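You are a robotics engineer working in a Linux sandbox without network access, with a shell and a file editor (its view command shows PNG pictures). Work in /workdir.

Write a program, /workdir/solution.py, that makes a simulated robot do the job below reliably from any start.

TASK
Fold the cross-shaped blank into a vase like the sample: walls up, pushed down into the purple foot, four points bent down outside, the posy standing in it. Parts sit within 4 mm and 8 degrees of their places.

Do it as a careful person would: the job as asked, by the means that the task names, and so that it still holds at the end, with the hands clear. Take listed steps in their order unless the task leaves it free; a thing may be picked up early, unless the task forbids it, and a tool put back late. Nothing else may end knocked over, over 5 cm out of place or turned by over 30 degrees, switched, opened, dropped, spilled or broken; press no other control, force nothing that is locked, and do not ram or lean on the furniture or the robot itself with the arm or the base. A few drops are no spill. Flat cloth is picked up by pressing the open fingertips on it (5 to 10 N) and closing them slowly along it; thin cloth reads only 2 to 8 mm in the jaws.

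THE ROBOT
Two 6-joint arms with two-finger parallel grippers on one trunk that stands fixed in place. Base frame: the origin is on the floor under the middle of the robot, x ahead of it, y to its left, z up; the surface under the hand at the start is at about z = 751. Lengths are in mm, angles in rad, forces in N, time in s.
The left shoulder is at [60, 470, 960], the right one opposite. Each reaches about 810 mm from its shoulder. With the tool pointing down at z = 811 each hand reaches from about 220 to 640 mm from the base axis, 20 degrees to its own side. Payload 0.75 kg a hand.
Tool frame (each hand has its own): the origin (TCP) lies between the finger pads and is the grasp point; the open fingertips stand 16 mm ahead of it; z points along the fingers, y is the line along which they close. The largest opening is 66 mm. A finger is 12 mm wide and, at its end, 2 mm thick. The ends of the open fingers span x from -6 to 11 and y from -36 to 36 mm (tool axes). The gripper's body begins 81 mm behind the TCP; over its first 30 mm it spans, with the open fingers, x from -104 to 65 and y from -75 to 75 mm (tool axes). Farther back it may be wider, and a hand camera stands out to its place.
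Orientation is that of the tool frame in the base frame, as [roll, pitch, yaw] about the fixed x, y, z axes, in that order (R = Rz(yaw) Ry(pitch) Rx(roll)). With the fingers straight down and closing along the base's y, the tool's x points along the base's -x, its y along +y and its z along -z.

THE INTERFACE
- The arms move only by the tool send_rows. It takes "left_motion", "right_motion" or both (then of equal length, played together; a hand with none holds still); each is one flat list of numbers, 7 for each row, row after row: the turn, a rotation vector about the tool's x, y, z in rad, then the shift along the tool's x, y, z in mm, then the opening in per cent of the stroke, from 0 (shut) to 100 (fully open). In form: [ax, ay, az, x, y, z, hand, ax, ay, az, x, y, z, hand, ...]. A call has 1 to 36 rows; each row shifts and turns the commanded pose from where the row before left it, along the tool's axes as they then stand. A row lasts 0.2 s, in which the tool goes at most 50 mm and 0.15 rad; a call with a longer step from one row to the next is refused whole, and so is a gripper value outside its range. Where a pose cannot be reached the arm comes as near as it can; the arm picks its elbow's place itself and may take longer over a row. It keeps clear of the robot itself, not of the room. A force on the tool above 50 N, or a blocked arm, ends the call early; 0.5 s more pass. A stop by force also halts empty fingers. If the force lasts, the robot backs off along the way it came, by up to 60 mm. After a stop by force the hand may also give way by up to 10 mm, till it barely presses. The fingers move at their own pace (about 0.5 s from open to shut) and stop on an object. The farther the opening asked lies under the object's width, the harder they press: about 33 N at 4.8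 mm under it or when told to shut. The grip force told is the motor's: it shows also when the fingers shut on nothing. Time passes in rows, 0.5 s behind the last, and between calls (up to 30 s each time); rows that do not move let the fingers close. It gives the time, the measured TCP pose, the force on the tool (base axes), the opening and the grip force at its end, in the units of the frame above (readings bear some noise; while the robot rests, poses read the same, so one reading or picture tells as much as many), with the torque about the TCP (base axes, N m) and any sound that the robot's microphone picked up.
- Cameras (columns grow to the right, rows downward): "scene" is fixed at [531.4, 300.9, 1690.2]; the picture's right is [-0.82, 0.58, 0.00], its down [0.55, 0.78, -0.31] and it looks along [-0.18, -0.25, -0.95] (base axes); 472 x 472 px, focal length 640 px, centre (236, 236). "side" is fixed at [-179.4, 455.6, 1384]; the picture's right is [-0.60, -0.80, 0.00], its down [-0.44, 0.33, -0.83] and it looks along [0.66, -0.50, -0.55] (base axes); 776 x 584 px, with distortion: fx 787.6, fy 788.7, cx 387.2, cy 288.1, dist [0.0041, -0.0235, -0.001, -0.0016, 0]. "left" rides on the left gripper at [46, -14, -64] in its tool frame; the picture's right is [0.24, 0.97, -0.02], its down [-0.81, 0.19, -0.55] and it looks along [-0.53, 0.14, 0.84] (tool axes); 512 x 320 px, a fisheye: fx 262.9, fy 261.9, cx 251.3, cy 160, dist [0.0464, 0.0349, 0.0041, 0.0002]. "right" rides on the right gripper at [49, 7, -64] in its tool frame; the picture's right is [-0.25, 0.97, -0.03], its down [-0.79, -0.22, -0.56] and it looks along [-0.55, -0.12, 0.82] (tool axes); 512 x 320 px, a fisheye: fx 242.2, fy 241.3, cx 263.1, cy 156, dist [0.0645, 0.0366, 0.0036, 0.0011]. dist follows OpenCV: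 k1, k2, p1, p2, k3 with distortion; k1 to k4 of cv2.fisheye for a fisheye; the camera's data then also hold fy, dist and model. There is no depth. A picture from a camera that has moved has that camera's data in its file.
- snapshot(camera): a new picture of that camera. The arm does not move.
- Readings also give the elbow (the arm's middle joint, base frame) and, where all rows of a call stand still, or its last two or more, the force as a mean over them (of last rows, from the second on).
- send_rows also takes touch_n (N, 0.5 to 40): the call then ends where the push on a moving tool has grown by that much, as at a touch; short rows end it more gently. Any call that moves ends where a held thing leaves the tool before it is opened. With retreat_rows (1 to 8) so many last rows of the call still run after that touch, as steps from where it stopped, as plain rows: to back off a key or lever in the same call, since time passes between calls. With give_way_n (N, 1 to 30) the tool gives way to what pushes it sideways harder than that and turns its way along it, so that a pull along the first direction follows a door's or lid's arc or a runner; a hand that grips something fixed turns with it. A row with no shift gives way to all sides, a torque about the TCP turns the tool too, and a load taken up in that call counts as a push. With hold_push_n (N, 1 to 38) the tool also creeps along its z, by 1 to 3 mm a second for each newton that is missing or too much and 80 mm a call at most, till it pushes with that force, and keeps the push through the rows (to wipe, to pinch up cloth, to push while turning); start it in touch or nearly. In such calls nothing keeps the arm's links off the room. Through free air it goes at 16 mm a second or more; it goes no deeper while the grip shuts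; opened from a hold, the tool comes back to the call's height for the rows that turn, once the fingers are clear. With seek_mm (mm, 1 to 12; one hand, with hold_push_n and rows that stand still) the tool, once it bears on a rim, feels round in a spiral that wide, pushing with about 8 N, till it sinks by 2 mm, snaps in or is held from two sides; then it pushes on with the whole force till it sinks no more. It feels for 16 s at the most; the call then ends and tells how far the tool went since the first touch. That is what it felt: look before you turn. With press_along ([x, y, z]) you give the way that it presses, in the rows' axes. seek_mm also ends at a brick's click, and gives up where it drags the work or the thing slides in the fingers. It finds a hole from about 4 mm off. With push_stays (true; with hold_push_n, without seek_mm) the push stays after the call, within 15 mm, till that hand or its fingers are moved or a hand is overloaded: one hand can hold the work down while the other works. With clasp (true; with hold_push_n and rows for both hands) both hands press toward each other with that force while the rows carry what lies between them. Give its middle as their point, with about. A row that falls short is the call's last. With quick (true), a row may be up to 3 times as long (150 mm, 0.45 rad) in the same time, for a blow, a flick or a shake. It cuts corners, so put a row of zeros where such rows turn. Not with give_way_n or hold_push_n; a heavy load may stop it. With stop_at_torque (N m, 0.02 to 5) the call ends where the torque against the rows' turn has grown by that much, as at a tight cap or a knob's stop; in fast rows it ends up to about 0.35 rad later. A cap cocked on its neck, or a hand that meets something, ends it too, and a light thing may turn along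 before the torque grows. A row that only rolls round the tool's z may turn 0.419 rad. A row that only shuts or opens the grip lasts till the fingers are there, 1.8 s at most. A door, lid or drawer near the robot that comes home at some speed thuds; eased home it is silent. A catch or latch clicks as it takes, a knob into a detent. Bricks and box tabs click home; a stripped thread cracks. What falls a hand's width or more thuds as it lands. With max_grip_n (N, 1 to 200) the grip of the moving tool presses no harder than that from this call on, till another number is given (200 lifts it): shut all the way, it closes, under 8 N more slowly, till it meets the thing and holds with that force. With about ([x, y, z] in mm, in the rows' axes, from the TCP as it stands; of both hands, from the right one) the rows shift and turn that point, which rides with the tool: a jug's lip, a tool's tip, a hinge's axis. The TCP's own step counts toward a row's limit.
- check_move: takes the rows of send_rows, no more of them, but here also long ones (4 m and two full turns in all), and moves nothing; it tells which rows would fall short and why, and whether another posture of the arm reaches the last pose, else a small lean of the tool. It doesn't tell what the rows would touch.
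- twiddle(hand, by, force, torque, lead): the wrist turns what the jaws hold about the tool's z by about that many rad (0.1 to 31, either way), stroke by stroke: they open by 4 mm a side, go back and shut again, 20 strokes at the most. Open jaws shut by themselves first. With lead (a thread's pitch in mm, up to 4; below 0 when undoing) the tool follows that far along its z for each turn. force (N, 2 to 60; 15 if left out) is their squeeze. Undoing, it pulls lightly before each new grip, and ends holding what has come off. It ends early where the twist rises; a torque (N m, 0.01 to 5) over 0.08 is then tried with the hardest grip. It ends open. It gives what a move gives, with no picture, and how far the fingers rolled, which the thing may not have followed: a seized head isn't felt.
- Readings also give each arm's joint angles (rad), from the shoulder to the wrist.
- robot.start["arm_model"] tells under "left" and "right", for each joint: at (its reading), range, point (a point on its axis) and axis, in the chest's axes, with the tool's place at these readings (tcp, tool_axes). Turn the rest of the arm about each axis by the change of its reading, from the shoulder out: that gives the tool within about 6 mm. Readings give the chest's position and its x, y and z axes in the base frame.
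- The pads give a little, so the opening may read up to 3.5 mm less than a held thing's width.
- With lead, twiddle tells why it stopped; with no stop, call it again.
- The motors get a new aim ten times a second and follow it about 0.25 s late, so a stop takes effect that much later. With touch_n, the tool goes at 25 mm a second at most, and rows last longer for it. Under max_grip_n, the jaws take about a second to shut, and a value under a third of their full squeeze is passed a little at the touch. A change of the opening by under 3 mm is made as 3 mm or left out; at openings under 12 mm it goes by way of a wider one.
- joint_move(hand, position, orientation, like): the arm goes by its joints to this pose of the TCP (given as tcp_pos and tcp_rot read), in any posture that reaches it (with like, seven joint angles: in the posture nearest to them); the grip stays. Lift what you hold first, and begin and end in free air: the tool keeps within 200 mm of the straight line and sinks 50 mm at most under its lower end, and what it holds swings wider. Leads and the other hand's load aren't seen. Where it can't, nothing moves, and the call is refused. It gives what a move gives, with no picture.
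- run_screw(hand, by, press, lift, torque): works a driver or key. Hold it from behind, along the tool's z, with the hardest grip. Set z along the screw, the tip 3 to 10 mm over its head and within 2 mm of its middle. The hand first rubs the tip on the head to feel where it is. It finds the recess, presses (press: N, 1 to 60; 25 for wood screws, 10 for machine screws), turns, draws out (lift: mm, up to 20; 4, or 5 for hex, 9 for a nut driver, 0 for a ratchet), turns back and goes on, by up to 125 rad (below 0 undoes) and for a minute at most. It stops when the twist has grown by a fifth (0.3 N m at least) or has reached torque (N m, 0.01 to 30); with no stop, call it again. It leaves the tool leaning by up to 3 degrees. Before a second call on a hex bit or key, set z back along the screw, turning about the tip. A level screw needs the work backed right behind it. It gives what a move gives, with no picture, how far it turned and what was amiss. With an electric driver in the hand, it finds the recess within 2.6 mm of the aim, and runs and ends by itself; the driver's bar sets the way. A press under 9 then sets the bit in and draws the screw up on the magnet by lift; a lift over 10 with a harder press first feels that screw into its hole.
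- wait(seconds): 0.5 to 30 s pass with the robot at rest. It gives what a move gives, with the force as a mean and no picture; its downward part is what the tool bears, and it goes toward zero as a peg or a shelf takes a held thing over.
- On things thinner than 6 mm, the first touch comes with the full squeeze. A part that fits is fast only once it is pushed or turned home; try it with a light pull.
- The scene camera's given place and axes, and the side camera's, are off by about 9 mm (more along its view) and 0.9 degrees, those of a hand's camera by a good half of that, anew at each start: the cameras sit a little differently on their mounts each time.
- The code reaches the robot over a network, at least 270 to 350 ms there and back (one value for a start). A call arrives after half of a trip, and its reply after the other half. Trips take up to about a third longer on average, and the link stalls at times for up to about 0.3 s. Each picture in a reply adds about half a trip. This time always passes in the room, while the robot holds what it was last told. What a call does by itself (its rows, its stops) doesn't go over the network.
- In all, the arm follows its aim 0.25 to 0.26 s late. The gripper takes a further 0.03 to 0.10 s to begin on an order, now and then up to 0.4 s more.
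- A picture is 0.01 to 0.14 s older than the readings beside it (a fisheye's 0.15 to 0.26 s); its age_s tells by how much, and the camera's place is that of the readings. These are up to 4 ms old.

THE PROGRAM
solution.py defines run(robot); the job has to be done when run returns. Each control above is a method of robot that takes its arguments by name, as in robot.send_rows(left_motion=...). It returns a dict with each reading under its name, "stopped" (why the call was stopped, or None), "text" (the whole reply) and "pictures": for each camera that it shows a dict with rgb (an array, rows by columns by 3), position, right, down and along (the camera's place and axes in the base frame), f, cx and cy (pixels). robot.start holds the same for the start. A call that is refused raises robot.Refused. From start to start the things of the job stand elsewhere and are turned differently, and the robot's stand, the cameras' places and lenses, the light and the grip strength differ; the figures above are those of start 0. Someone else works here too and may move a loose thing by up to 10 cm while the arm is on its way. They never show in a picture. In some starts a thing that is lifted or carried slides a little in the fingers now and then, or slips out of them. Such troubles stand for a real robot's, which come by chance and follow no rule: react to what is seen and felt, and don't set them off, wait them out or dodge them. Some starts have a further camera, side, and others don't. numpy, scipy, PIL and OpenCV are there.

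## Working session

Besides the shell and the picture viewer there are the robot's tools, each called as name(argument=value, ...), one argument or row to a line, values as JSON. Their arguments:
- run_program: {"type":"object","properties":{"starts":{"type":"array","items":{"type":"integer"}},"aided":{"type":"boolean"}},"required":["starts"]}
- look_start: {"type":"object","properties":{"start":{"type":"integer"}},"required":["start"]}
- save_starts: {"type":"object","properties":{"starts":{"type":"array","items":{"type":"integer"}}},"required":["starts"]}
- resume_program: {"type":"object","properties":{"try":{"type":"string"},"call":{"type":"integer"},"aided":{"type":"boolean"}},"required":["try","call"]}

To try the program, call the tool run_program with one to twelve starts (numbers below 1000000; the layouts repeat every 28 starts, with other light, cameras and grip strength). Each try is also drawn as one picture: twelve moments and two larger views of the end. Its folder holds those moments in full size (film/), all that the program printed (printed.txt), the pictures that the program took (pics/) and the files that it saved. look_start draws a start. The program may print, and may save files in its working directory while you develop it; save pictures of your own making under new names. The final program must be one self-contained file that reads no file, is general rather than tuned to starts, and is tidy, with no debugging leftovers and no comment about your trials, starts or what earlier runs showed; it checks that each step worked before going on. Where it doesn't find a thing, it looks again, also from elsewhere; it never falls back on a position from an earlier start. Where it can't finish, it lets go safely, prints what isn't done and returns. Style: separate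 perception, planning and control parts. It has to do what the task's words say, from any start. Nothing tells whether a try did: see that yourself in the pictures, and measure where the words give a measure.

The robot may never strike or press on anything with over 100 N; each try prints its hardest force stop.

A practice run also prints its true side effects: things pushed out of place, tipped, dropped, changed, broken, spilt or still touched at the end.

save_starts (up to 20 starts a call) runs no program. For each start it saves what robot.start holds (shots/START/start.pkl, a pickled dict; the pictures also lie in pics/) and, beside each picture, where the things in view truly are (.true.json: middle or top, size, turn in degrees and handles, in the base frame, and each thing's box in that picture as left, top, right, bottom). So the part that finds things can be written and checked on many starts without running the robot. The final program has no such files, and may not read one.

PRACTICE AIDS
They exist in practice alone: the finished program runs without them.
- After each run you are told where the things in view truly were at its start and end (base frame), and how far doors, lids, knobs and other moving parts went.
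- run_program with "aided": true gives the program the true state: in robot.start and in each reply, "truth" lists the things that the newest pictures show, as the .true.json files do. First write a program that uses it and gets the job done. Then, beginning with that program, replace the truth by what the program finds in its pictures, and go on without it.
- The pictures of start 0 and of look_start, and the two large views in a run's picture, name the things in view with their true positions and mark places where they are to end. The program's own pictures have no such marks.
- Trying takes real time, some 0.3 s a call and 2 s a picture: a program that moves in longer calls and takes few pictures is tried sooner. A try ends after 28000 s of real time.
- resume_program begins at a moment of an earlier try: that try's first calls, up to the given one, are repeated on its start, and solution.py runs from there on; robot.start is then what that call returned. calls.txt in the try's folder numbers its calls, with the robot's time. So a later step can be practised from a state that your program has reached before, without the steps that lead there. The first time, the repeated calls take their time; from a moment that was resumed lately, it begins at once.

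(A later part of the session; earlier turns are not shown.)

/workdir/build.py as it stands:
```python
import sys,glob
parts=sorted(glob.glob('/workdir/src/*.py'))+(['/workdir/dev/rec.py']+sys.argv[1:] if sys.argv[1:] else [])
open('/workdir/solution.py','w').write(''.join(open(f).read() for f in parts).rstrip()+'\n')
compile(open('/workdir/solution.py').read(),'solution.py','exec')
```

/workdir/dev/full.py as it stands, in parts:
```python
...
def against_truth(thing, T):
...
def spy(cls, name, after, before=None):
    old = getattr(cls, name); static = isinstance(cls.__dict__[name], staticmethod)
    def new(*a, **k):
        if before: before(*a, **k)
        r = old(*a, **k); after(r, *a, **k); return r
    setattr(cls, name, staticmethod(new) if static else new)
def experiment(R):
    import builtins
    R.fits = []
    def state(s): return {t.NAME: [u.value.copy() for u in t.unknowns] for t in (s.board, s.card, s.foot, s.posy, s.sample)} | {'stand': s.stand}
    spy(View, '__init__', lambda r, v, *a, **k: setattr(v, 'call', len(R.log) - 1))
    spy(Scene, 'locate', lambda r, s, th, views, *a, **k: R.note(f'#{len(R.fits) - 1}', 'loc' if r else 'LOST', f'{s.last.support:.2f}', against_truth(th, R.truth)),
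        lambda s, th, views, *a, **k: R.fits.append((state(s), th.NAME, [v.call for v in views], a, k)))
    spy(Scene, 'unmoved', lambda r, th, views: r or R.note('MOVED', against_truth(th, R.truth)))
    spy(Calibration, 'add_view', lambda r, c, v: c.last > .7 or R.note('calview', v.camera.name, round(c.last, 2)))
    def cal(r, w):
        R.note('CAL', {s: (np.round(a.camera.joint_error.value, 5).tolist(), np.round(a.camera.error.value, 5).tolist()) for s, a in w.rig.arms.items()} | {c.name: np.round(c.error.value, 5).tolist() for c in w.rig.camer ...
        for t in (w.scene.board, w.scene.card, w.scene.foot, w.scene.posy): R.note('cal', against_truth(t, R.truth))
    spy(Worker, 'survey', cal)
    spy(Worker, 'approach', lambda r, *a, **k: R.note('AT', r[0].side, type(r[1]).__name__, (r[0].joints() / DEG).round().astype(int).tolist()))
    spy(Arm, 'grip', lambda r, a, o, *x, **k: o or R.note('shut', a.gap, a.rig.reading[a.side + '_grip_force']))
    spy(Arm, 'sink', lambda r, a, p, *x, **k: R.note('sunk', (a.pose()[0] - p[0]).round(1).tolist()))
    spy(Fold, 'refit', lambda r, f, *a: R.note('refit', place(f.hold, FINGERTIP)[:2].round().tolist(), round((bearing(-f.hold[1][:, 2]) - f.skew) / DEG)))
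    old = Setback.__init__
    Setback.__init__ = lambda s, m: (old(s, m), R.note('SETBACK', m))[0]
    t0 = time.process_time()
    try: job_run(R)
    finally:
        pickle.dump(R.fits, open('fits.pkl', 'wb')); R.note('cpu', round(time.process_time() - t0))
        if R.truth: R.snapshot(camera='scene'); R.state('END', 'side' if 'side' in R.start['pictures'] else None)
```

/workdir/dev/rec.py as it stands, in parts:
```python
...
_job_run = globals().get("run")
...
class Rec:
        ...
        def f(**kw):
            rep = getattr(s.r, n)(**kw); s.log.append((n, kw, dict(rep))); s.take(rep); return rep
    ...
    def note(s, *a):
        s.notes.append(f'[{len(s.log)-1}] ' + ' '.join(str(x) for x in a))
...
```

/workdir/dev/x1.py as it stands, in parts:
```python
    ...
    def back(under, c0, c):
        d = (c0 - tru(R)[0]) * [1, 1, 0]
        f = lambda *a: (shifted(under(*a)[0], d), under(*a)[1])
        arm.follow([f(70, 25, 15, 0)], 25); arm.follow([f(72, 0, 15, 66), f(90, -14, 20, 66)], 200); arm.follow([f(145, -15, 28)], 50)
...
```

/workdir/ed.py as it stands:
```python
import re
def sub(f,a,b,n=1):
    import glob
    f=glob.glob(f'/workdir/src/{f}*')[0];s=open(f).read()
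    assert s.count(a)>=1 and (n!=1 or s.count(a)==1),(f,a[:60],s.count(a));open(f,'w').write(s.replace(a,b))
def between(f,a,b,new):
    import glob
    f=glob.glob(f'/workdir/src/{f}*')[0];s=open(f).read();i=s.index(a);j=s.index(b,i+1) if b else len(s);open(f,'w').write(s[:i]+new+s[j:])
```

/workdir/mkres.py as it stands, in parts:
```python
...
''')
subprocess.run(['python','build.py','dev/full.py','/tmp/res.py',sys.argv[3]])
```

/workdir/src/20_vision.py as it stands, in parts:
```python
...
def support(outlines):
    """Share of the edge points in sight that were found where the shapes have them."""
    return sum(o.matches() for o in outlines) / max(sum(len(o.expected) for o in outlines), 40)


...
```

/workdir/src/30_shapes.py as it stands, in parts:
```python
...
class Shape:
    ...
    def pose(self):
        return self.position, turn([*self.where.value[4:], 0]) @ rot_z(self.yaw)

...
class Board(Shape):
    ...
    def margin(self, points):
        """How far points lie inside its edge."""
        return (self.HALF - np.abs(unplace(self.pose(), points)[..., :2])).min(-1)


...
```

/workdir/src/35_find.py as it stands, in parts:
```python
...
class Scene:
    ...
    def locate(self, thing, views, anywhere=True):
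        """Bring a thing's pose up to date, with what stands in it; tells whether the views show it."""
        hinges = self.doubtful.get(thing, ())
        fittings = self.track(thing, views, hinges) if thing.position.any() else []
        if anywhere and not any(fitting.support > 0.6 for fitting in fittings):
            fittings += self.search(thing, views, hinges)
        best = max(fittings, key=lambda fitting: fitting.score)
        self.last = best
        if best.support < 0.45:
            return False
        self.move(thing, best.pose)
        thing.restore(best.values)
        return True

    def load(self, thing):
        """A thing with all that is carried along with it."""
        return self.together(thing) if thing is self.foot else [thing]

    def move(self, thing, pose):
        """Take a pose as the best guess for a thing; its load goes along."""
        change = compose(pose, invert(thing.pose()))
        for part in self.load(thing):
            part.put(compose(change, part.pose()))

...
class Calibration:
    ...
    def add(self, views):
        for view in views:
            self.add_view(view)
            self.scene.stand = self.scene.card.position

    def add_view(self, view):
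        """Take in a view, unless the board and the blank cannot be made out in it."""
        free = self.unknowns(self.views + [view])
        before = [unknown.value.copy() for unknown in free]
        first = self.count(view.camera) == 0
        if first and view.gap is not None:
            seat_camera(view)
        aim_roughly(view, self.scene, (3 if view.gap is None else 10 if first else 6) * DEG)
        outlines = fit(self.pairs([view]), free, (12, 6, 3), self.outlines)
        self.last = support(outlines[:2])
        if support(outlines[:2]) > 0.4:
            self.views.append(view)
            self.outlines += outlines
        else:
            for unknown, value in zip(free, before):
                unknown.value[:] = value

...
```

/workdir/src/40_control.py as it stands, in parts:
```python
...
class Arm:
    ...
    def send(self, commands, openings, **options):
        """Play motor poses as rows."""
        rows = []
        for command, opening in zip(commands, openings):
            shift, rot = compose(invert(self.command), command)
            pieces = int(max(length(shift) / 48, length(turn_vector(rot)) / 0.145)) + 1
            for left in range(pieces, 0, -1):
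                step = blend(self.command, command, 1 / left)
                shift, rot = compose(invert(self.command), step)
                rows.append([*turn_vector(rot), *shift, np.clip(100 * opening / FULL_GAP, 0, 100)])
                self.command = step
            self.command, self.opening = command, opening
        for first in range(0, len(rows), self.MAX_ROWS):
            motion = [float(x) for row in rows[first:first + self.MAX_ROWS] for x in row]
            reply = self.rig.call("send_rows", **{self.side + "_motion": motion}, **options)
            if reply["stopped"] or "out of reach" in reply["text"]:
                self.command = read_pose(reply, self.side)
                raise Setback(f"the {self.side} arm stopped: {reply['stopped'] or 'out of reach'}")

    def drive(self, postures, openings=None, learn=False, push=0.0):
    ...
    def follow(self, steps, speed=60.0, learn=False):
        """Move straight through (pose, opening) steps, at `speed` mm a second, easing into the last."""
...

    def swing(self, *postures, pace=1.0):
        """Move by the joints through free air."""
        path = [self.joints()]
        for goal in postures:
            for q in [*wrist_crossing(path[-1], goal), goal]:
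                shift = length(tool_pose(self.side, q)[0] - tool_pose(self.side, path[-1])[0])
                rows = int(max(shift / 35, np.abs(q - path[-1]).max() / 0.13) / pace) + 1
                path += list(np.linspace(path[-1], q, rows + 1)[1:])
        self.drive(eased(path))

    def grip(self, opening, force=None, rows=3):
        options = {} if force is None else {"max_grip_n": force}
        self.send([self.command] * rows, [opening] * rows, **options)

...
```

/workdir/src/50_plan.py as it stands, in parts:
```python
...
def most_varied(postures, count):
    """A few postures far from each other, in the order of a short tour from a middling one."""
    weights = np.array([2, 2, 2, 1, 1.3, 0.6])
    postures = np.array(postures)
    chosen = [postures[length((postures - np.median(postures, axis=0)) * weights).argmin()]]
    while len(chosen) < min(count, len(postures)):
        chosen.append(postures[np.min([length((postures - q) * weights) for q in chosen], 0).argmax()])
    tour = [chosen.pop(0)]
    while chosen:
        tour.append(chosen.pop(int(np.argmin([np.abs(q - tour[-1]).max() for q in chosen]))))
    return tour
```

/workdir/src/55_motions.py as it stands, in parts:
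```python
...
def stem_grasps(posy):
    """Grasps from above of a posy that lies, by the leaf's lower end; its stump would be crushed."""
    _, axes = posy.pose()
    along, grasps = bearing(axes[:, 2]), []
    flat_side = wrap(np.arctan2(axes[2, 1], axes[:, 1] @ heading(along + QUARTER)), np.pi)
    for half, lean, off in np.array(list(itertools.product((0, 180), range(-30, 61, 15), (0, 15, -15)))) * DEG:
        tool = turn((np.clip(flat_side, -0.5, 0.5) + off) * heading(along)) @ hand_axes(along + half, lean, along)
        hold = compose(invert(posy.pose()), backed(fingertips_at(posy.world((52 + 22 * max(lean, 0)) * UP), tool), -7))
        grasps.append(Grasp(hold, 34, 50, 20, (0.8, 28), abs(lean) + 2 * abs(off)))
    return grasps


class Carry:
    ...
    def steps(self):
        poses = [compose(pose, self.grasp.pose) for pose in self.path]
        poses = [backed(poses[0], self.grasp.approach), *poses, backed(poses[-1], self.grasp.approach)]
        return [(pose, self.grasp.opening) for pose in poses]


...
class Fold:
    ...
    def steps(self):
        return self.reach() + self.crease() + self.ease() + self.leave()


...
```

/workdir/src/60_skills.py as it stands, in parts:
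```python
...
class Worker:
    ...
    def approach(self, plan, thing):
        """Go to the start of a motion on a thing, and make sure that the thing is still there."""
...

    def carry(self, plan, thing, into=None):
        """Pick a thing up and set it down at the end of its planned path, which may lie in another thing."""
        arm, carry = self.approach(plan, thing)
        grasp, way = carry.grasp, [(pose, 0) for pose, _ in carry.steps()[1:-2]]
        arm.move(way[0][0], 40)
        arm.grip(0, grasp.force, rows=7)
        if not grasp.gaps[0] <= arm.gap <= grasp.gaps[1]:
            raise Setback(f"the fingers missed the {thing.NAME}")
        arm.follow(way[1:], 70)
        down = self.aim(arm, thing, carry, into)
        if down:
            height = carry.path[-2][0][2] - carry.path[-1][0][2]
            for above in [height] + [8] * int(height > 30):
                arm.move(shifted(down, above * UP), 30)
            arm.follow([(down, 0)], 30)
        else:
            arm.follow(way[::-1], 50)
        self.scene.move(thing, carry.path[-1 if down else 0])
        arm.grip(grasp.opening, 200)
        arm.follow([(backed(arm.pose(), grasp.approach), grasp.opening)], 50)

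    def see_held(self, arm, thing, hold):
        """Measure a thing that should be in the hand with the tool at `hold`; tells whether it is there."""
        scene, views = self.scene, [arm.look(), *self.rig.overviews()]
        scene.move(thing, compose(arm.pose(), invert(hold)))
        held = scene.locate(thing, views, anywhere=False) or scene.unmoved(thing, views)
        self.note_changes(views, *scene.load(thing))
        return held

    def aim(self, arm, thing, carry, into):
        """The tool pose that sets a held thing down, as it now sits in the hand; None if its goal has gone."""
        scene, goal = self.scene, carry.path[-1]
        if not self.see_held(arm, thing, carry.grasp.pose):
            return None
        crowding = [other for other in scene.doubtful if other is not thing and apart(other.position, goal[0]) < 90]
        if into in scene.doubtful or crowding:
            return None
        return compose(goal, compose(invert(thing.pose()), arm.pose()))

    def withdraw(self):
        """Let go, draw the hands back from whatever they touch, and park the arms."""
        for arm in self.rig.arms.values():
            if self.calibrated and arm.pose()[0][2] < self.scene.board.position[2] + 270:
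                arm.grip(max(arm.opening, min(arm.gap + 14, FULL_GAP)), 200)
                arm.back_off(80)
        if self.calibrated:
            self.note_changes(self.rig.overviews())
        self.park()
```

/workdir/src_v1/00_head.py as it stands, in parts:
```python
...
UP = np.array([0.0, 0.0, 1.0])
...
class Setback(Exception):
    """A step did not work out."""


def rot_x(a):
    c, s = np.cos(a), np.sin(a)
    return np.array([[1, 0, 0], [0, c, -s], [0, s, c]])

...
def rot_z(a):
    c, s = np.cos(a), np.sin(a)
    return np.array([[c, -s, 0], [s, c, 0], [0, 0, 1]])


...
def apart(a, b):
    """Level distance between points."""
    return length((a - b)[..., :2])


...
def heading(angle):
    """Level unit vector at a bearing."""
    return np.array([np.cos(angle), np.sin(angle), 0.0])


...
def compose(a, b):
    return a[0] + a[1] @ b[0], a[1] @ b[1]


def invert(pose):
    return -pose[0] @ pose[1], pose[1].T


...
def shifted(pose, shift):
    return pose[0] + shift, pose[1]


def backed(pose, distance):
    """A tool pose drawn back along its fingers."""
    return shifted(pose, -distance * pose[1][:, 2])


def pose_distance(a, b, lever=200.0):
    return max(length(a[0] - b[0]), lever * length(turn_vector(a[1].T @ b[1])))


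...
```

```bash
cd /workdir && cp -r src src_v2 && grep -n "\bpace\b" src/*.py; python - <<'E'
from ed import *
sub('00','''    """A step did not work out."""
''','''    """A step did not work out."""


class Slip(Setback):
    """A held thing has left the fingers."""
''')
sub('40','''                raise Setback(f"the {self.side} arm stopped: {reply['stopped'] or 'out of reach'}")
''','''                why = reply["stopped"] or "out of reach"
                raise (Slip if "left the tool" in why else Setback)(f"the {self.side} arm stopped ({why})")
''')
sub('40','def swing(self, *postures, pace=1.0):','def swing(self, *postures):')
sub('40',' / 0.13) / pace) + 1',' / 0.13)) + 1')
sub('35','        self.last = best\n','')
sub('35','        self.last = support(outlines[:2])\n','')
sub('50','''    weights = np.array([2, 2, 2, 1, 1.3, 0.6])
''','''    if not postures:
        return []
    weights = np.array([2, 2, 2, 1, 1.3, 0.6])
''')
sub('55',"by the leaf's lower end; its stump would be crushed.","by its stems, which spares the hollow stump.")
between('60','    def carry(self','    def see_held','''    def carry(self, plan, thing, into=None):
        """Bring a thing along its planned path, whose end may lie in another thing; failing that, put it back."""
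        def let_go(at):
            self.scene.move(thing, at)
            arm.grip(grasp.opening, 200)
            arm.follow([(backed(arm.pose(), grasp.approach), grasp.opening)], 50)

        arm, carry = self.approach(plan, thing)
        grasp, way = carry.grasp, [(pose, 0) for pose, _ in carry.steps()[1:-2]]
        arm.move(way[0][0], 40)
        arm.grip(0, grasp.force, rows=7)
        if not grasp.gaps[0] <= arm.gap <= grasp.gaps[1]:
            raise Setback(f"the fingers missed the {thing.NAME}")
        try:
            arm.follow(way[1:], 70)
            self.set_down(arm, thing, carry, into)
        except Slip:
            raise
        except Setback:
            reached = np.argmin([pose_distance(arm.pose(), pose) for pose, _ in way])
            arm.follow(way[reached::-1], 50)
            let_go(carry.path[0])
            raise
        let_go(carry.path[-1])

''')
between('60','    def aim(self','    def withdraw','''    def set_down(self, arm, thing, carry, into):
        """Lower a held thing onto its goal, allowing for how it now sits in the hand."""
        scene, (over, goal) = self.scene, carry.path[-2:]
        if not self.see_held(arm, thing, carry.grasp.pose):
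            raise Setback(f"the {thing.NAME} is not seen in the hand")
        crowding = [other for other in scene.doubtful if other is not thing and apart(other.position, goal[0]) < 90]
        if into in scene.doubtful or crowding:
            raise Setback("something was moved")
        down, height = compose(goal, compose(invert(thing.pose()), arm.pose())), over[0][2] - goal[0][2]
        for above in (height, 8) if height > 30 else (height,):
            arm.move(shifted(down, above * UP), 30)
        arm.follow([(down, 0)], 30)

''')
s=open('dev/full.py').read()
s=s.replace("f'{s.last.support:.2f}'","f'{max(R.last, key=lambda f: f.score).support:.2f}'").replace("lambda s, th, views, *a, **k: R.fits.append(","lambda s, th, views, *a, **k: R.last.clear() or R.fits.append(")
s=s.replace("    R.fits = []\n","    R.fits = []; R.last = []\n    spy(Fitting, '__init__', lambda r, f, *a, **k: R.last.append(f))\n")
s=s.replace("lambda r, c, v: c.last > .7 or R.note('calview', v.camera.name, round(c.last, 2))","lambda r, c, v: v in c.views or R.note('calview rejected', v.camera.name)")
open('dev/full.py','w').write(s)
E
cat > dev/x5.py <<'E'

def job_run(R):
    """no side camera, and beliefs shifted as if things had been moved"""
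    R.start = dict(R.start); R.start['pictures'] = {k: v for k, v in R.start['pictures'].items() if k != 'side'}
    rng = np.random.default_rng(int(R.start['pictures']['scene']['rgb'].sum())); global next_stage, plan_room
    old = next_stage; seen = set()
    def shove(S, th):
        for _ in range(200):
            p = th.position + rng.uniform(20, 100) * heading(rng.uniform(0, 6.3))
            others = [t for t in (S.foot, S.posy, S.sample) if t not in S.load(th)]
            if S.board.margin(p) > 30 and all(apart(p, t.position) > 120 for t in others) and apart(p, S.stand) > 110:
                S.move(th, (p, rot_z(rng.uniform(-.4, .4)) @ th.pose()[1])); R.note('SHOVE', against_truth(th, R.truth)); return
    def next_stage(S, tried):
        st = old(S, tried)
        if st and st.result not in seen:
            seen.add(st.result)
            th = {'blank set in the foot': S.foot, 'blank pushed down': S.foot, 'four points bent down': S.foot, 'posy standing in the vase': [S.posy, S.foot][rng.integers(2)], 'walls up': S.posy}.get(st.result)
            if th and rng.random() < .6 and not S.posy.lies: shove(S, th); st = old(S, tried)
        return st
    _job_run(R)
E
python build.py dev/full.py dev/x5.py && echo ok
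```

```text
src/40_control.py:132:    def swing(self, *postures, pace=1.0):
src/40_control.py:138:                rows = int(max(shift / 35, np.abs(q - path[-1]).max() / 0.13) / pace) + 1
ok
```

run_program(
  starts=[40,48,32,111,38],
  aided=true,
)

```text
start 40: the program ran to its end; ended at 988 s after 363 calls; force stops 0; side effects: none; picture: runs/032_start40/film.png
truly, at the start (base frame, mm): purple vase foot middle [463.0, -40.0, 770.0], turned -156.0 degrees; blossom vase blank middle [336.0, 124.0, 783.0], turned 104.0 degrees; paper posy middle [303.0, -183.0, 839.0], turned 178.0 degrees; sample vase middle [425.0, -265.0, 850.0], turned -85.0 degrees; blossom vase blank left wall middle [352.0, 63.0, 783.0], turned to -0.2 degrees (shut 90.0, open 0.0); blossom vase blank back wall middle [275.0, 108.0, 783.0], turned to -0.1 degrees (shut 90.0, open 0.0); blossom vase blank front wall middle [398.0, 139.0, 783.0], turned to -0.1 degrees (shut 90.0, open 0.0); blossom vase blank right wall middle [321.0, 185.0, 783.0], turned to -0.2 degrees (shut 90.0, open 0.0); blossom vase blank left point middle [364.0, 16.0, 783.0], turned to -0.0 degrees (shut -122.0, open 0.0); blossom vase blank back point middle [229.0, 97.0, 783.0], turned to -0.0 degrees (shut -122.0, open 0.0); blossom vase blank front point middle [444.0, 151.0, 783.0], turned to -0.0 degrees (shut -122.0, open 0.0); blossom vase blank right point middle [309.0, 231.0, 783.0], turned to -0.0 degrees (shut -122.0, open 0.0); folding board middle [353.0, -25.0, 764.0], turned -85.0 degrees; bone folder middle [567.0, -394.0, 748.0], turned 140.0 degrees; cotton swab middle [605.0, 157.0, 784.0], turned -94.0 degrees; cotton swab middle [608.0, 158.0, 784.0],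 turned 24.0 degrees
truly, at the end (base frame, mm): purple vase foot middle [374.0, -44.0, 771.0], turned -170.0 degrees; blossom vase blank middle [375.0, -44.0, 757.0], turned -170.0 degrees; paper posy middle [373.0, -38.0, 844.0], turned -171.0 degrees; sample vase middle [425.0, -265.0, 850.0], turned -85.0 degrees; red origami paper middle [541.0, 411.0, 745.0], its own corners [[454.0, 473.0, 745.0], [479.0, 325.0, 748.0], [627.0, 349.0, 745.0], [602.0, 497.0, 748.0]], 100% lying open; wooden plaque middle [560.0, -485.0, 747.0], turned -26.0 degrees; bone folder middle [567.0, -394.0, 748.0], turned 140.0 degrees; crumpled green paper ball middle [536.0, 298.0, 758.0], turned -85.0 degrees
truly, parts that move: blossom vase blank left wall turns from 90 (shut) to 0 (open) degrees: -0.2 at the start, -1 to 102.9 on the way, 89.7 at the end; blossom vase blank back wall turns from 90 (shut) to 0 (open) degrees: -0.1 at the start, -1 to 105.7 on the way, 88.7 at the end; blossom vase blank front wall turns from 90 (shut) to 0 (open) degrees: -0.1 at the start, -1 to 107 on the way, 88.5 at the end; blossom vase blank right wall turns from 90 (shut) to 0 (open) degrees: -0.2 at the start, -0.2 to 105.5 on the way, 87.5 at the end; blossom vase blank left point turns from -122 (shut) to 0 (open) degrees: -0 at the start, -178 to -0 on the way, -107.5 at the end; blossom vase blank back point turns from -122 (shut) to 0 (open) degrees: -0 at the start, -178 to -0 on the way, -107.4 at the end; blossom vase blank front point turns from -122 (shut) to 0 (open) degrees: -0 at the start, -178 to -0 on the way, -107.3 at the end; blossom vase blank right point turns from -122 (shut) to 0 (open) degrees: -0 at the start, -178 to -0 on the way, -107.5 at the end
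Setback: something was moved.
Setback: something was moved.
Setback: something was moved.
Setback: something was moved.
The vase is finished.

start 48: the program ran to its end; ended at 902 s after 325 calls; force stops 0; side effects: none; picture: runs/032_start48/film.png
truly, at the start (base frame, mm): purple vase foot middle [445.0, 176.0, 781.0], turned -159.0 degrees; blossom vase blank middle [341.0, 290.0, 793.0], turned -69.0 degrees; paper posy middle [331.0, -18.0, 849.0], turned -62.0 degrees; sample vase middle [433.0, -98.0, 860.0], turned -84.0 degrees; blossom vase blank left point middle [301.0, 394.0, 793.0], turned to -0.0 degrees (shut -122.0, open 0.0); blossom vase blank left wall middle [319.0, 349.0, 793.0], turned to -0.2 degrees (shut 90.0, open 0.0); blossom vase blank back wall middle [400.0, 313.0, 793.0], turned to -0.1 degrees (shut 90.0, open 0.0); blossom vase blank back point middle [445.0, 330.0, 793.0], turned to -0.0 degrees (shut -122.0, open 0.0); folding board middle [355.0, 140.0, 774.0], turned -84.0 degrees; crumpled green paper ball middle [488.0, 444.0, 767.0], turned -34.0 degrees; blossom vase blank right point middle [380.0, 187.0, 793.0], turned to -0.0 degrees (shut -122.0, open 0.0); blossom vase blank front wall middle [282.0, 268.0, 793.0], turned to -0.1 degrees (shut 90.0, open 0.0); blossom vase blank right wall middle [363.0, 231.0, 793.0], turned to -0.2 degrees (shut 90.0, open 0.0); blossom vase blank front point middle [237.0, 251.0, 793.0], turned to -0.0 degrees (shut -122.0, open 0.0); red origami paper middle [526.0, 565.0, 755.0], its own corners [[439.0, 626.0, 755.0], [465.0, 478.0, 758.0], [613.0, 504.0, 755.0], [587.0, 651.0, 758.0]], 100% lying open; beige paper flower middle [681.0, 322.0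, 812.0], turned -47.0 degrees
truly, at the end (base frame, mm): purple vase foot middle [289.0, 348.0, 781.0], turned 7.0 degrees; blossom vase blank middle [289.0, 348.0, 769.0], turned -173.0 degrees; paper posy middle [301.0, 1.0, 849.0], turned -56.0 degrees; blossom vase blank front point middle [285.0, 383.0, 851.0], turned to -33.7 degrees (shut -122.0, open 0.0); blossom vase blank left point middle [321.0, 357.0, 853.0], turned to -24.8 degrees (shut -122.0, open 0.0); blossom vase blank right point middle [256.0, 349.0, 853.0], turned to -29.1 degrees (shut -122.0, open 0.0); blossom vase blank back point middle [293.0, 316.0, 855.0], turned to -29.4 degrees (shut -122.0, open 0.0); blossom vase blank front wall middle [286.0, 375.0, 804.0], turned to 91.3 degrees (shut 90.0, open 0.0); blossom vase blank left wall middle [315.0, 353.0, 806.0], turned to 88.2 degrees (shut 90.0, open 0.0); blossom vase blank right wall middle [262.0, 347.0, 806.0], turned to 89.0 degrees (shut 90.0, open 0.0); blossom vase blank back wall middle [292.0, 322.0, 808.0], turned to 85.6 degrees (shut 90.0, open 0.0); crumpled green paper ball middle [488.0, 444.0, 767.0], turned -34.0 degrees; red origami paper middle [526.0, 565.0, 755.0], its own corners [[439.0, 626.0, 755.0], [465.0, 478.0, 758.0], [613.0, 504.0, 755.0], [587.0, 651.0, 758.0]], 100% lying open; wooden plaque middle [528.0, -333.0, 757.0], turned -41.0 degrees; wooden plaque middle [584.0, -512.0, 757.0], turned -46.0 degrees; folding board middle [355.0, 140.0, 774.0], turned -84.0 degrees
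truly, parts that move: blossom vase blank left point turns from -122 (shut) to 0 (open) degrees: -0 at the start, -49.9 to -0 on the way, -24.8 at the end; blossom vase blank left wall turns from 90 (shut) to 0 (open) degrees: -0.2 at the start, -0.3 to 111.3 on the way, 88.2 at the end; blossom vase blank back wall turns from 90 (shut) to 0 (open) degrees: -0.1 at the start, -0.3 to 109.2 on the way, 85.6 at the end; blossom vase blank back point turns from -122 (shut) to 0 (open) degrees: -0 at the start, -53.2 to -0 on the way, -29.4 at the end; blossom vase blank right point turns from -122 (shut) to 0 (open) degrees: -0 at the start, -57.8 to -0 on the way, -29.1 at the end; blossom vase blank front wall turns from 90 (shut) to 0 (open) degrees: -0.1 at the start, -0.5 to 109.3 on the way, 91.3 at the end; blossom vase blank right wall turns from 90 (shut) to 0 (open) degrees: -0.2 at the start, -0.6 to 109 on the way, 89 at the end; blossom vase blank front point turns from -122 (shut) to 0 (open) degrees: -0 at the start, -41.5 to -0 on the way, -33.7 at the end
Setback: something was moved.
Setback: no room could be made.
Setback: no room could be made.
Setback: no room could be made.
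Setback: no room could be made.
Setback: no room could be made.
Setback: no room could be made.
Setback: no room could be made.
Setback: neither arm has a free way to the blank.
Setback: neither arm has a free way to the blank.
Setback: neither arm has a free way to the blank.
Setback: neither arm has a free way to the blank.
Setback: neither arm has a free way to the blank.
Not done: blank set in the foot; blank pushed down; four points bent down; posy standing in the vase.

start 32: the program ran to its end; ended at 1012 s after 385 calls; force stops 0; side effects: none; picture: runs/032_start32/film.png
truly, at the start (base frame, mm): purple vase foot middle [468.0, -91.0, 778.0], turned 127.0 degrees; blossom vase blank middle [386.0, 91.0, 790.0], turned 93.0 degrees; paper posy middle [322.0, -151.0, 846.0], turned -130.0 degrees; blossom vase blank back wall middle [323.0, 87.0, 790.0], turned to -0.1 degrees (shut 90.0, open 0.0); blossom vase blank right wall middle [383.0, 154.0, 790.0], turned to -0.2 degrees (shut 90.0, open 0.0); blossom vase blank back point middle [275.0, 85.0, 790.0], turned to -0.0 degrees (shut -122.0, open 0.0); blossom vase blank right point middle [381.0, 201.0, 790.0], turned to -0.0 degrees (shut -122.0, open 0.0); blossom vase blank left wall middle [390.0, 28.0, 790.0], turned to -0.2 degrees (shut 90.0, open 0.0); blossom vase blank front wall middle [449.0, 94.0, 790.0], turned to -0.1 degrees (shut 90.0, open 0.0); blossom vase blank left point middle [392.0, -20.0, 790.0], turned to -0.0 degrees (shut -122.0, open 0.0); sample vase middle [409.0, -307.0, 857.0], turned -94.0 degrees; blossom vase blank front point middle [497.0, 96.0, 790.0], turned to -0.0 degrees (shut -122.0, open 0.0); folding board middle [373.0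, -60.0, 771.0], turned -94.0 degrees; crumpled green paper ball middle [554.0, 95.0, 765.0], turned -128.0 degrees; lilac blossom paper middle [635.0, -195.0, 753.0], its own corners [[673.0, -121.0, 752.0], [669.0, -271.0, 752.0], [669.0, -271.0, 752.0], [673.0, -121.0, 752.0]], 51% lying open; red origami paper middle [591.0, 267.0, 752.0], its own corners [[513.0, 338.0, 752.0], [520.0, 188.0, 755.0], [669.0, 195.0, 752.0], [663.0, 345.0, 755.0]], 100% lying open
truly, at the end (base frame, mm): purple vase foot middle [439.0, -87.0, 778.0], turned 113.0 degrees; blossom vase blank middle [439.0, -86.0, 764.0], turned 23.0 degrees; paper posy middle [434.0, -80.0, 851.0], turned -142.0 degrees; sample vase middle [409.0, -307.0, 857.0], turned -94.0 degrees; wooden plaque middle [495.0, -628.0, 754.0], turned -141.0 degrees; bone folder middle [605.0, -483.0, 755.0], turned -34.0 degrees; green origami paper middle [602.0, 471.0, 752.0], its own corners [[536.0, 554.0, 755.0], [519.0, 405.0, 752.0], [667.0, 388.0, 755.0], [684.0, 537.0, 752.0]], 100% lying open
truly, parts that move: blossom vase blank back wall turns from 90 (shut) to 0 (open) degrees: -0.1 at the start, -1 to 107.4 on the way, 88.8 at the end; blossom vase blank right wall turns from 90 (shut) to 0 (open) degrees: -0.2 at the start, -0.2 to 102.9 on the way, 89.1 at the end; blossom vase blank back point turns from -122 (shut) to 0 (open) degrees: -0 at the start, -178 to -0 on the way, -107.4 at the end; blossom vase blank right point turns from -122 (shut) to 0 (open) degrees: -0 at the start, -178 to -0 on the way, -107.5 at the end; blossom vase blank left wall turns from 90 (shut) to 0 (open) degrees: -0.2 at the start, -0.8 to 106.6 on the way, 88.2 at the end; blossom vase blank front wall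 turns from 90 (shut) to 0 (open) degrees: -0.1 at the start, -0.8 to 105.9 on the way, 88.4 at the end; blossom vase blank left point turns from -122 (shut) to 0 (open) degrees: -0 at the start, -178 to -0 on the way, -107.6 at the end; blossom vase blank front point turns from -122 (shut) to 0 (open) degrees: -0 at the start, -178 to -0 on the way, -107.4 at the end
Setback: something was moved.
Setback: something was moved.
Setback: something was moved.
The vase is finished.

start 111: the program ran to its end; ended at 799 s after 276 calls; force stops 0; side effects: none; picture: runs/032_start111/film.png
truly, at the start (base frame, mm): purple vase foot middle [320.0, -67.0, 780.0], turned 4.0 degrees; blossom vase blank middle [381.0, 153.0, 792.0], turned 66.0 degrees; paper posy middle [580.0, -77.0, 782.0], turned 80.0 degrees; sample vase middle [406.0, -244.0, 859.0], turned -95.0 degrees; blossom vase blank left wall middle [355.0, 95.0, 792.0], turned to -0.2 degrees (shut 90.0, open 0.0); blossom vase blank back wall middle [323.0, 179.0, 792.0], turned to -0.1 degrees (shut 90.0, open 0.0); blossom vase blank left point middle [335.0, 51.0, 792.0], turned to -0.0 degrees (shut -122.0, open 0.0); blossom vase blank back point middle [280.0, 198.0, 792.0], turned to -0.0 degrees (shut -122.0, open 0.0); blossom vase blank front wall middle [438.0, 127.0, 792.0], turned to -0.1 degrees (shut 90.0, open 0.0); blossom vase blank right wall middle [407.0, 210.0, 792.0], turned to -0.1 degrees (shut 90.0, open 0.0); folding board middle [374.0, 5.0, 772.0], turned -95.0 degrees; blossom vase blank front point middle [482.0, 107.0, 792.0], turned to -0.0 degrees (shut -122.0, open 0.0); blossom vase blank right point middle [426.0, 254.0, 792.0], turned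 to -0.0 degrees (shut -122.0, open 0.0); lilac blossom paper middle [617.0, -165.0, 755.0], its own corners [[662.0, -95.0, 754.0], [644.0, -244.0, 754.0], [644.0, -244.0, 754.0], [662.0, -95.0, 754.0]], 51% lying open; cotton swab middle [622.0, -23.0, 793.0], turned -104.0 degrees; cotton swab middle [628.0, -28.0, 793.0], turned -11.0 degrees
truly, at the end (base frame, mm): purple vase foot middle [325.0, -67.0, 780.0], turned 2.0 degrees; blossom vase blank middle [324.0, -68.0, 766.0], turned 2.0 degrees; paper posy middle [580.0, -77.0, 782.0], turned 80.0 degrees; wooden plaque middle [458.0, -567.0, 755.0], turned -95.0 degrees; sample vase middle [406.0, -244.0, 859.0], turned -95.0 degrees; bone folder middle [569.0, -472.0, 756.0], turned 9.0 degrees; blossom vase blank front point middle [325.0, -106.0, 837.0], turned to -107.7 degrees (shut -122.0, open 0.0); ink pad lid middle [524.0, -685.0, 769.0], turned to -0.0 degrees (shut 0.0, open 120.0)
truly, parts that move: blossom vase blank left wall turns from 90 (shut) to 0 (open) degrees: -0.2 at the start, -0.4 to 103.5 on the way, 89.6 at the end; blossom vase blank back wall turns from 90 (shut) to 0 (open) degrees: -0.1 at the start, -0.4 to 105 on the way, 88.5 at the end; blossom vase blank left point turns from -122 (shut) to 0 (open) degrees: -0 at the start, -178 to -0 on the way, -107.4 at the end; blossom vase blank back point turns from -122 (shut) to 0 (open) degrees: -0 at the start, -178 to -0 on the way, -107.3 at the end; blossom vase blank front wall turns from 90 (shut) to 0 (open) degrees: -0.1 at the start, -0.6 to 104.2 on the way, 88.7 at the end; blossom vase blank right wall turns from 90 (shut) to 0 (open) degrees: -0.1 at the start, -1 to 103.6 on the way, 87.7 at the end; blossom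 vase blank front point turns from -122 (shut) to 0 (open) degrees: -0 at the start, -178 to -0 on the way, -107.7 at the end; blossom vase blank right point turns from -122 (shut) to 0 (open) degrees: -0 at the start, -178 to -0 on the way, -107.5 at the end
Setback: neither arm has a free way to the posy.
Setback: neither arm has a free way to the posy.
Setback: neither arm has a free way to the posy.
Setback: neither arm has a free way to the posy.
Setback: neither arm has a free way to the posy.
Setback: neither arm has a free way to the posy.
Setback: neither arm has a free way to the posy.
Setback: neither arm has a free way to the posy.
Setback: neither arm has a free way to the posy.
Setback: neither arm has a free way to the posy.
Setback: neither arm has a free way to the posy.
Not done: posy standing in the vase.

start 38: the program ran to its end; ended at 956 s after 359 calls; force stops 0; side effects: none; picture: runs/032_start38/film.png
truly, at the start (base frame, mm): purple vase foot middle [424.0, -162.0, 774.0], turned 30.0 degrees; blossom vase blank middle [373.0, 22.0, 786.0], turned -73.0 degrees; paper posy middle [297.0, -202.0, 842.0], turned -12.0 degrees; blossom vase blank left wall middle [354.0, 83.0, 786.0], turned to -0.2 degrees (shut 90.0, open 0.0); blossom vase blank front wall middle [312.0, 4.0, 786.0], turned to -0.1 degrees (shut 90.0, open 0.0); blossom vase blank back wall middle [433.0, 41.0, 786.0], turned to -0.1 degrees (shut 90.0, open 0.0); blossom vase blank left point middle [340.0, 129.0, 786.0], turned to -0.0 degrees (shut -122.0, open 0.0); blossom vase blank right wall middle [391.0, -38.0, 786.0], turned to -0.1 degrees (shut 90.0, open 0.0); blossom vase blank front point middle [266.0, -10.0, 786.0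], turned to -0.0 degrees (shut -122.0, open 0.0); blossom vase blank back point middle [479.0, 55.0, 786.0], turned to -0.0 degrees (shut -122.0, open 0.0); blossom vase blank right point middle [405.0, -84.0, 786.0], turned to -0.0 degrees (shut -122.0, open 0.0); sample vase middle [400.0, -378.0, 853.0], turned -94.0 degrees; folding board middle [365.0, -130.0, 767.0], turned -94.0 degrees; crumpled green paper ball middle [554.0, 162.0, 760.0], turned -100.0 degrees; bone folder middle [585.0, -446.0, 750.0], turned -9.0 degrees; wooden plaque middle [486.0, -593.0, 750.0], turned -74.0 degrees
truly, at the end (base frame, mm): purple vase foot middle [430.0, -157.0, 774.0], turned 29.0 degrees; blossom vase blank middle [430.0, -158.0, 760.0], turned -151.0 degrees; paper posy middle [435.0, -163.0, 847.0], turned 28.0 degrees; sample vase middle [401.0, -377.0, 853.0], turned -94.0 degrees; blossom vase blank right point middle [396.0, -176.0, 831.0], turned to -107.6 degrees (shut -122.0, open 0.0); wooden plaque middle [486.0, -593.0, 750.0], turned -74.0 degrees; blossom vase blank back point middle [448.0, -190.0, 831.0], turned to -107.4 degrees (shut -122.0, open 0.0); blossom vase blank right wall middle [407.0, -170.0, 797.0], turned to 88.9 degrees (shut 90.0, open 0.0); blossom vase blank back wall middle [443.0, -180.0, 797.0], turned to 90.0 degrees (shut 90.0, open 0.0); bone folder middle [585.0, -446.0, 750.0], turned -9.0 degrees; blossom vase blank front point middle [411.0, -122.0, 831.0], turned to -107.4 degrees (shut -122.0, open 0.0); wooden plaque middle [431.0, -740.0, 750.0], turned -97.0 degrees; blossom vase blank left point middle [465.0, -139.0, 831.0], turned to -107.5 degrees (shut -122.0, open 0.0)
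truly, parts that move: blossom vase blank left wall turns from 90 (shut) to 0 (open) degrees: -0.2 at the start, -0.2 to 108.9 on the way, 88.4 at the end; blossom vase blank front wall turns from 90 (shut) to 0 (open) degrees: -0.1 at the start, -0.7 to 108 on the way, 87.3 at the end; blossom vase blank back wall turns from 90 (shut) to 0 (open) degrees: -0.1 at the start, -1 to 107.9 on the way, 90 at the end; blossom vase blank left point turns from -122 (shut) to 0 (open) degrees: -0 at the start, -178 to -0 on the way, -107.5 at the end; blossom vase blank right wall turns from 90 (shut) to 0 (open) degrees: -0.1 at the start, -0.6 to 104.5 on the way, 88.9 at the end; blossom vase blank front point turns from -122 (shut) to 0 (open) degrees: -0 at the start, -178 to -0 on the way, -107.4 at the end; blossom vase blank back point turns from -122 (shut) to 0 (open) degrees: -0 at the start, -178 to -0 on the way, -107.4 at the end; blossom vase blank right point turns from -122 (shut) to 0 (open) degrees: -0 at the start, -178 to -0 on the way, -107.6 at the end
Setback: something was moved.
Setback: something was moved.
Setback: something was moved.
The vase is finished.
```

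```bash
cd /workdir && grep -v "CAL\|refit\|shut" runs/032_start48/notes.txt | cut -c1-175 | uniq -f1 | sed 's/, /,/g' | tail -n +14; grep posy runs/032_start111/notes.txt | head -4 | cut -c1-150
```

```text
[99] AT left Fold [32,20,134,-55,73,66]
[103] #7 loc 0.95 blank [336.0,299.6,801.5] y-85 t13.4 b[0,62,2,2,0,2,3,-1] ERR [-5.0,3.6,0.5] y0 T14 B[0,62,2,0,0,0,0,0]
[114] #8 loc 0.93 blank [335.8,301.7,794.6] y-174 t0.2 b[1,61,63,0,1,2,1,-1] ERR [-4.2,3.7,1.6] y-0 T0 B[1,61,63,0,0,0,0,0]
[120] AT left Fold [31,20,134,-55,73,66]
[124] #9 loc 0.91 blank [335.1,299.0,801.2] y-175 t15.1 b[1,60,63,1,2,0,2,-6] ERR [-5.9,4.0,1.2] y0 T16 B[1,61,63,0,0,0,0,0]
[135] #10 loc 0.97 blank [335.3,300.6,794.7] y96 t0.3 b[1,60,62,62,1,3,2,1] ERR [-4.7,3.6,1.7] y-0 T0 B[0,60,62,62,0,0,0,0]
[141] AT left Fold [31,20,134,-55,73,66]
[145] #11 loc 0.93 blank [334.5,299.2,802.9] y96 t15.6 b[0,59,62,62,1,2,0,2] ERR [-5.5,4.2,0.9] y1 T16 B[0,60,62,62,0,0,0,0]
[156] #12 loc 0.96 blank [338.9,298.6,794.7] y96 t0.4 b[62,60,60,62,1,3,-1,3] ERR [-5.1,3.6,1.7] y0 T0 B[62,60,61,61,0,0,0,0]
[161] AT left Carry [3,-10,135,145,-58,17]
[169] #13 loc 0.87 blank [421.7,126.3,809.0] y97 t6.6 b[62,60,60,61,1,4,-3,-2] ERR [-3.3,3.3,2.0] y1 T8 B[55,60,61,61,0,0,0,0]
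[183] #14 loc 0.98 foot [421.6,121.8,766.3] y-172 t2.7 ERR [-3.0,3.4,3.8] y2 T0
[183] #15 loc 0.91 blank [421.3,120.9,795.5] y97 t1.0 b[57,60,60,62,1,3,-2,-1] ERR [-2.7,2.9,1.5] y1 T1 B[57,60,62,62,0,0,0,0]
[190] AT left Press [-44,31,70,0,79,-141]
[203] sunk [-2.2,3.9,-3.2]
[216] #16 loc 0.95 foot [422.7,126.7,765.3] y-172 t1.1 ERR [-3.0,3.8,2.8] y-0 T0
[216] #17 loc 0.88 blank [424.2,128.7,768.3] y97 t0.9 b[88,85,88,89,5,23,15,24] ERR [-2.8,5.7,0.3] y-1 T1 B[88,86,89,91,1,25,18,29]
[216] SHOVE foot [405.1,191.7,765.3] y-178 t1.1 ERR [-20.6,68.8,2.8] y-6 T0
[222] MOVED blank [406.8,193.6,768.3] y91 t0.9 b[88,85,88,89,5,23,15,24] ERR [-20.2,70.6,0.3] y-7 T1 B[88,86,89,91,1,25,18,29]
[222] MOVED foot [405.1,191.7,765.3] y-178 t1.1 ERR [-20.6,68.8,2.8] y-6 T0
[222] #18 loc 0.87 foot [423.7,126.6,765.4] y8 t2.3 ERR [-3.0,4.0,2.8] y-0 T0
[222] SETBACK something was moved
[232] #19 loc 1.00 foot [423.7,126.1,763.4] y8 t2.3 ERR [-2.4,3.8,0.9] y-0 T0
[232] #20 loc 0.77 blank [423.9,127.6,768.1] y-82 t0.9 b[85,90,88,86,0,25,1,27] ERR [-3.1,4.6,0.1] y0 T1 B[89,91,88,86,18,29,1,25]
[235] AT left Bend [-44,33,72,0,76,128]
[251] #21 loc 0.67 foot [436.0,-108.0,776.1] y-84 t0.9 ERR [72.9,-269.3,-58.4] y5 T56
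[251] #22 loc 0.62 blank [436.0,-94.2,783.5] y-173 t4.0 b[90,94,89,82,112,23,123,29] ERR [73.0,-244.2,-60.5] y6 T57 B[90,86,88,90,29,46,25,26]
[258] #23 LOST 0.00 foot [436.0,-108.0,776.1] y-84 t0.9 ERR [9.9,-96.3,-46.4] y6 T26
[258] #24 LOST 0.11 blank [436.0,-94.2,783.5] y-173 t4.0 b[90,94,89,82,112,23,123,29] ERR [11.0,-76.2,-44.5] y7 T27 B[86,88,90,90,46,25,28,29]
[279] MOVED blank [436.0,-94.2,783.5] y-173 t4.0 b[90,94,89,82,112,23,123,29] ERR [142.0,-554.2,-194.5] y8 T7 B[90,82,88,93,29,39,25,32]
[279] #25 LOST 0.27 blank [436.0,-94.2,783.5] y-173 t4.0 b[90,94,89,82,112,23,123,29] ERR [142.0,-554.2,-194.5] y8 T7 B[90,82,88,93,29,39,25,32]
[279] #26 loc 0.84 foot [432.2,-100.1,782.1] y-86 t1.0 ERR [138.1,-559.8,-189.4] y5 T3
[284] #27 loc 0.94 foot [432.8,-99.5,782.7] y-86 t0.6 ERR [138.7,-559.4,-188.8] y5 T3
[284] #28 loc 0.48 blank [440.9,-106.4,779.5] y-174 t9.6 b[92,93,88,87,105,22,119,26] ERR [146.9,-566.4,-198.5] y7 T7 B[90,82,88,93,29,39,25,33]
[288] AT right Carry [59,38,49,0,93,120]
[297] #29 loc 0.78 posy [304.6,3.7,776.5] y-66 t3.0 ERR [-2.1,6.3,1.4] y-4 T0
[309] #30 loc 0.80 posy [303.7,7.0,764.1] y-57 t0.2 ERR [-1.4,3.4,1.1] y-1 T0
[309] SETBACK no room could be made
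[319] SETBACK neither arm has a free way to the blank
[324] cpu 121
[325] END | blank [289,348,769] y-173 t4 |  foot [289,348,781] y7 t0 |  posy [301,1,849] y-56 t0 | wall 91.3 89.0 85.6 88.2 | point -33.7 -29.1 -29.4 -24.8
[19] #2 loc 0.81 posy [503.8, -44.1, 774.3] y140 t84.7 ERR [6.2, 8.9, -1.4] y60 T84
[40] cal posy [503.0, -42.8, 776.7] y145 t84.1 ERR [5.3, 10.2, 2.2] y65 T84
[252] SETBACK neither arm has a free way to the posy
[257] SETBACK neither arm has a free way to the posy
```

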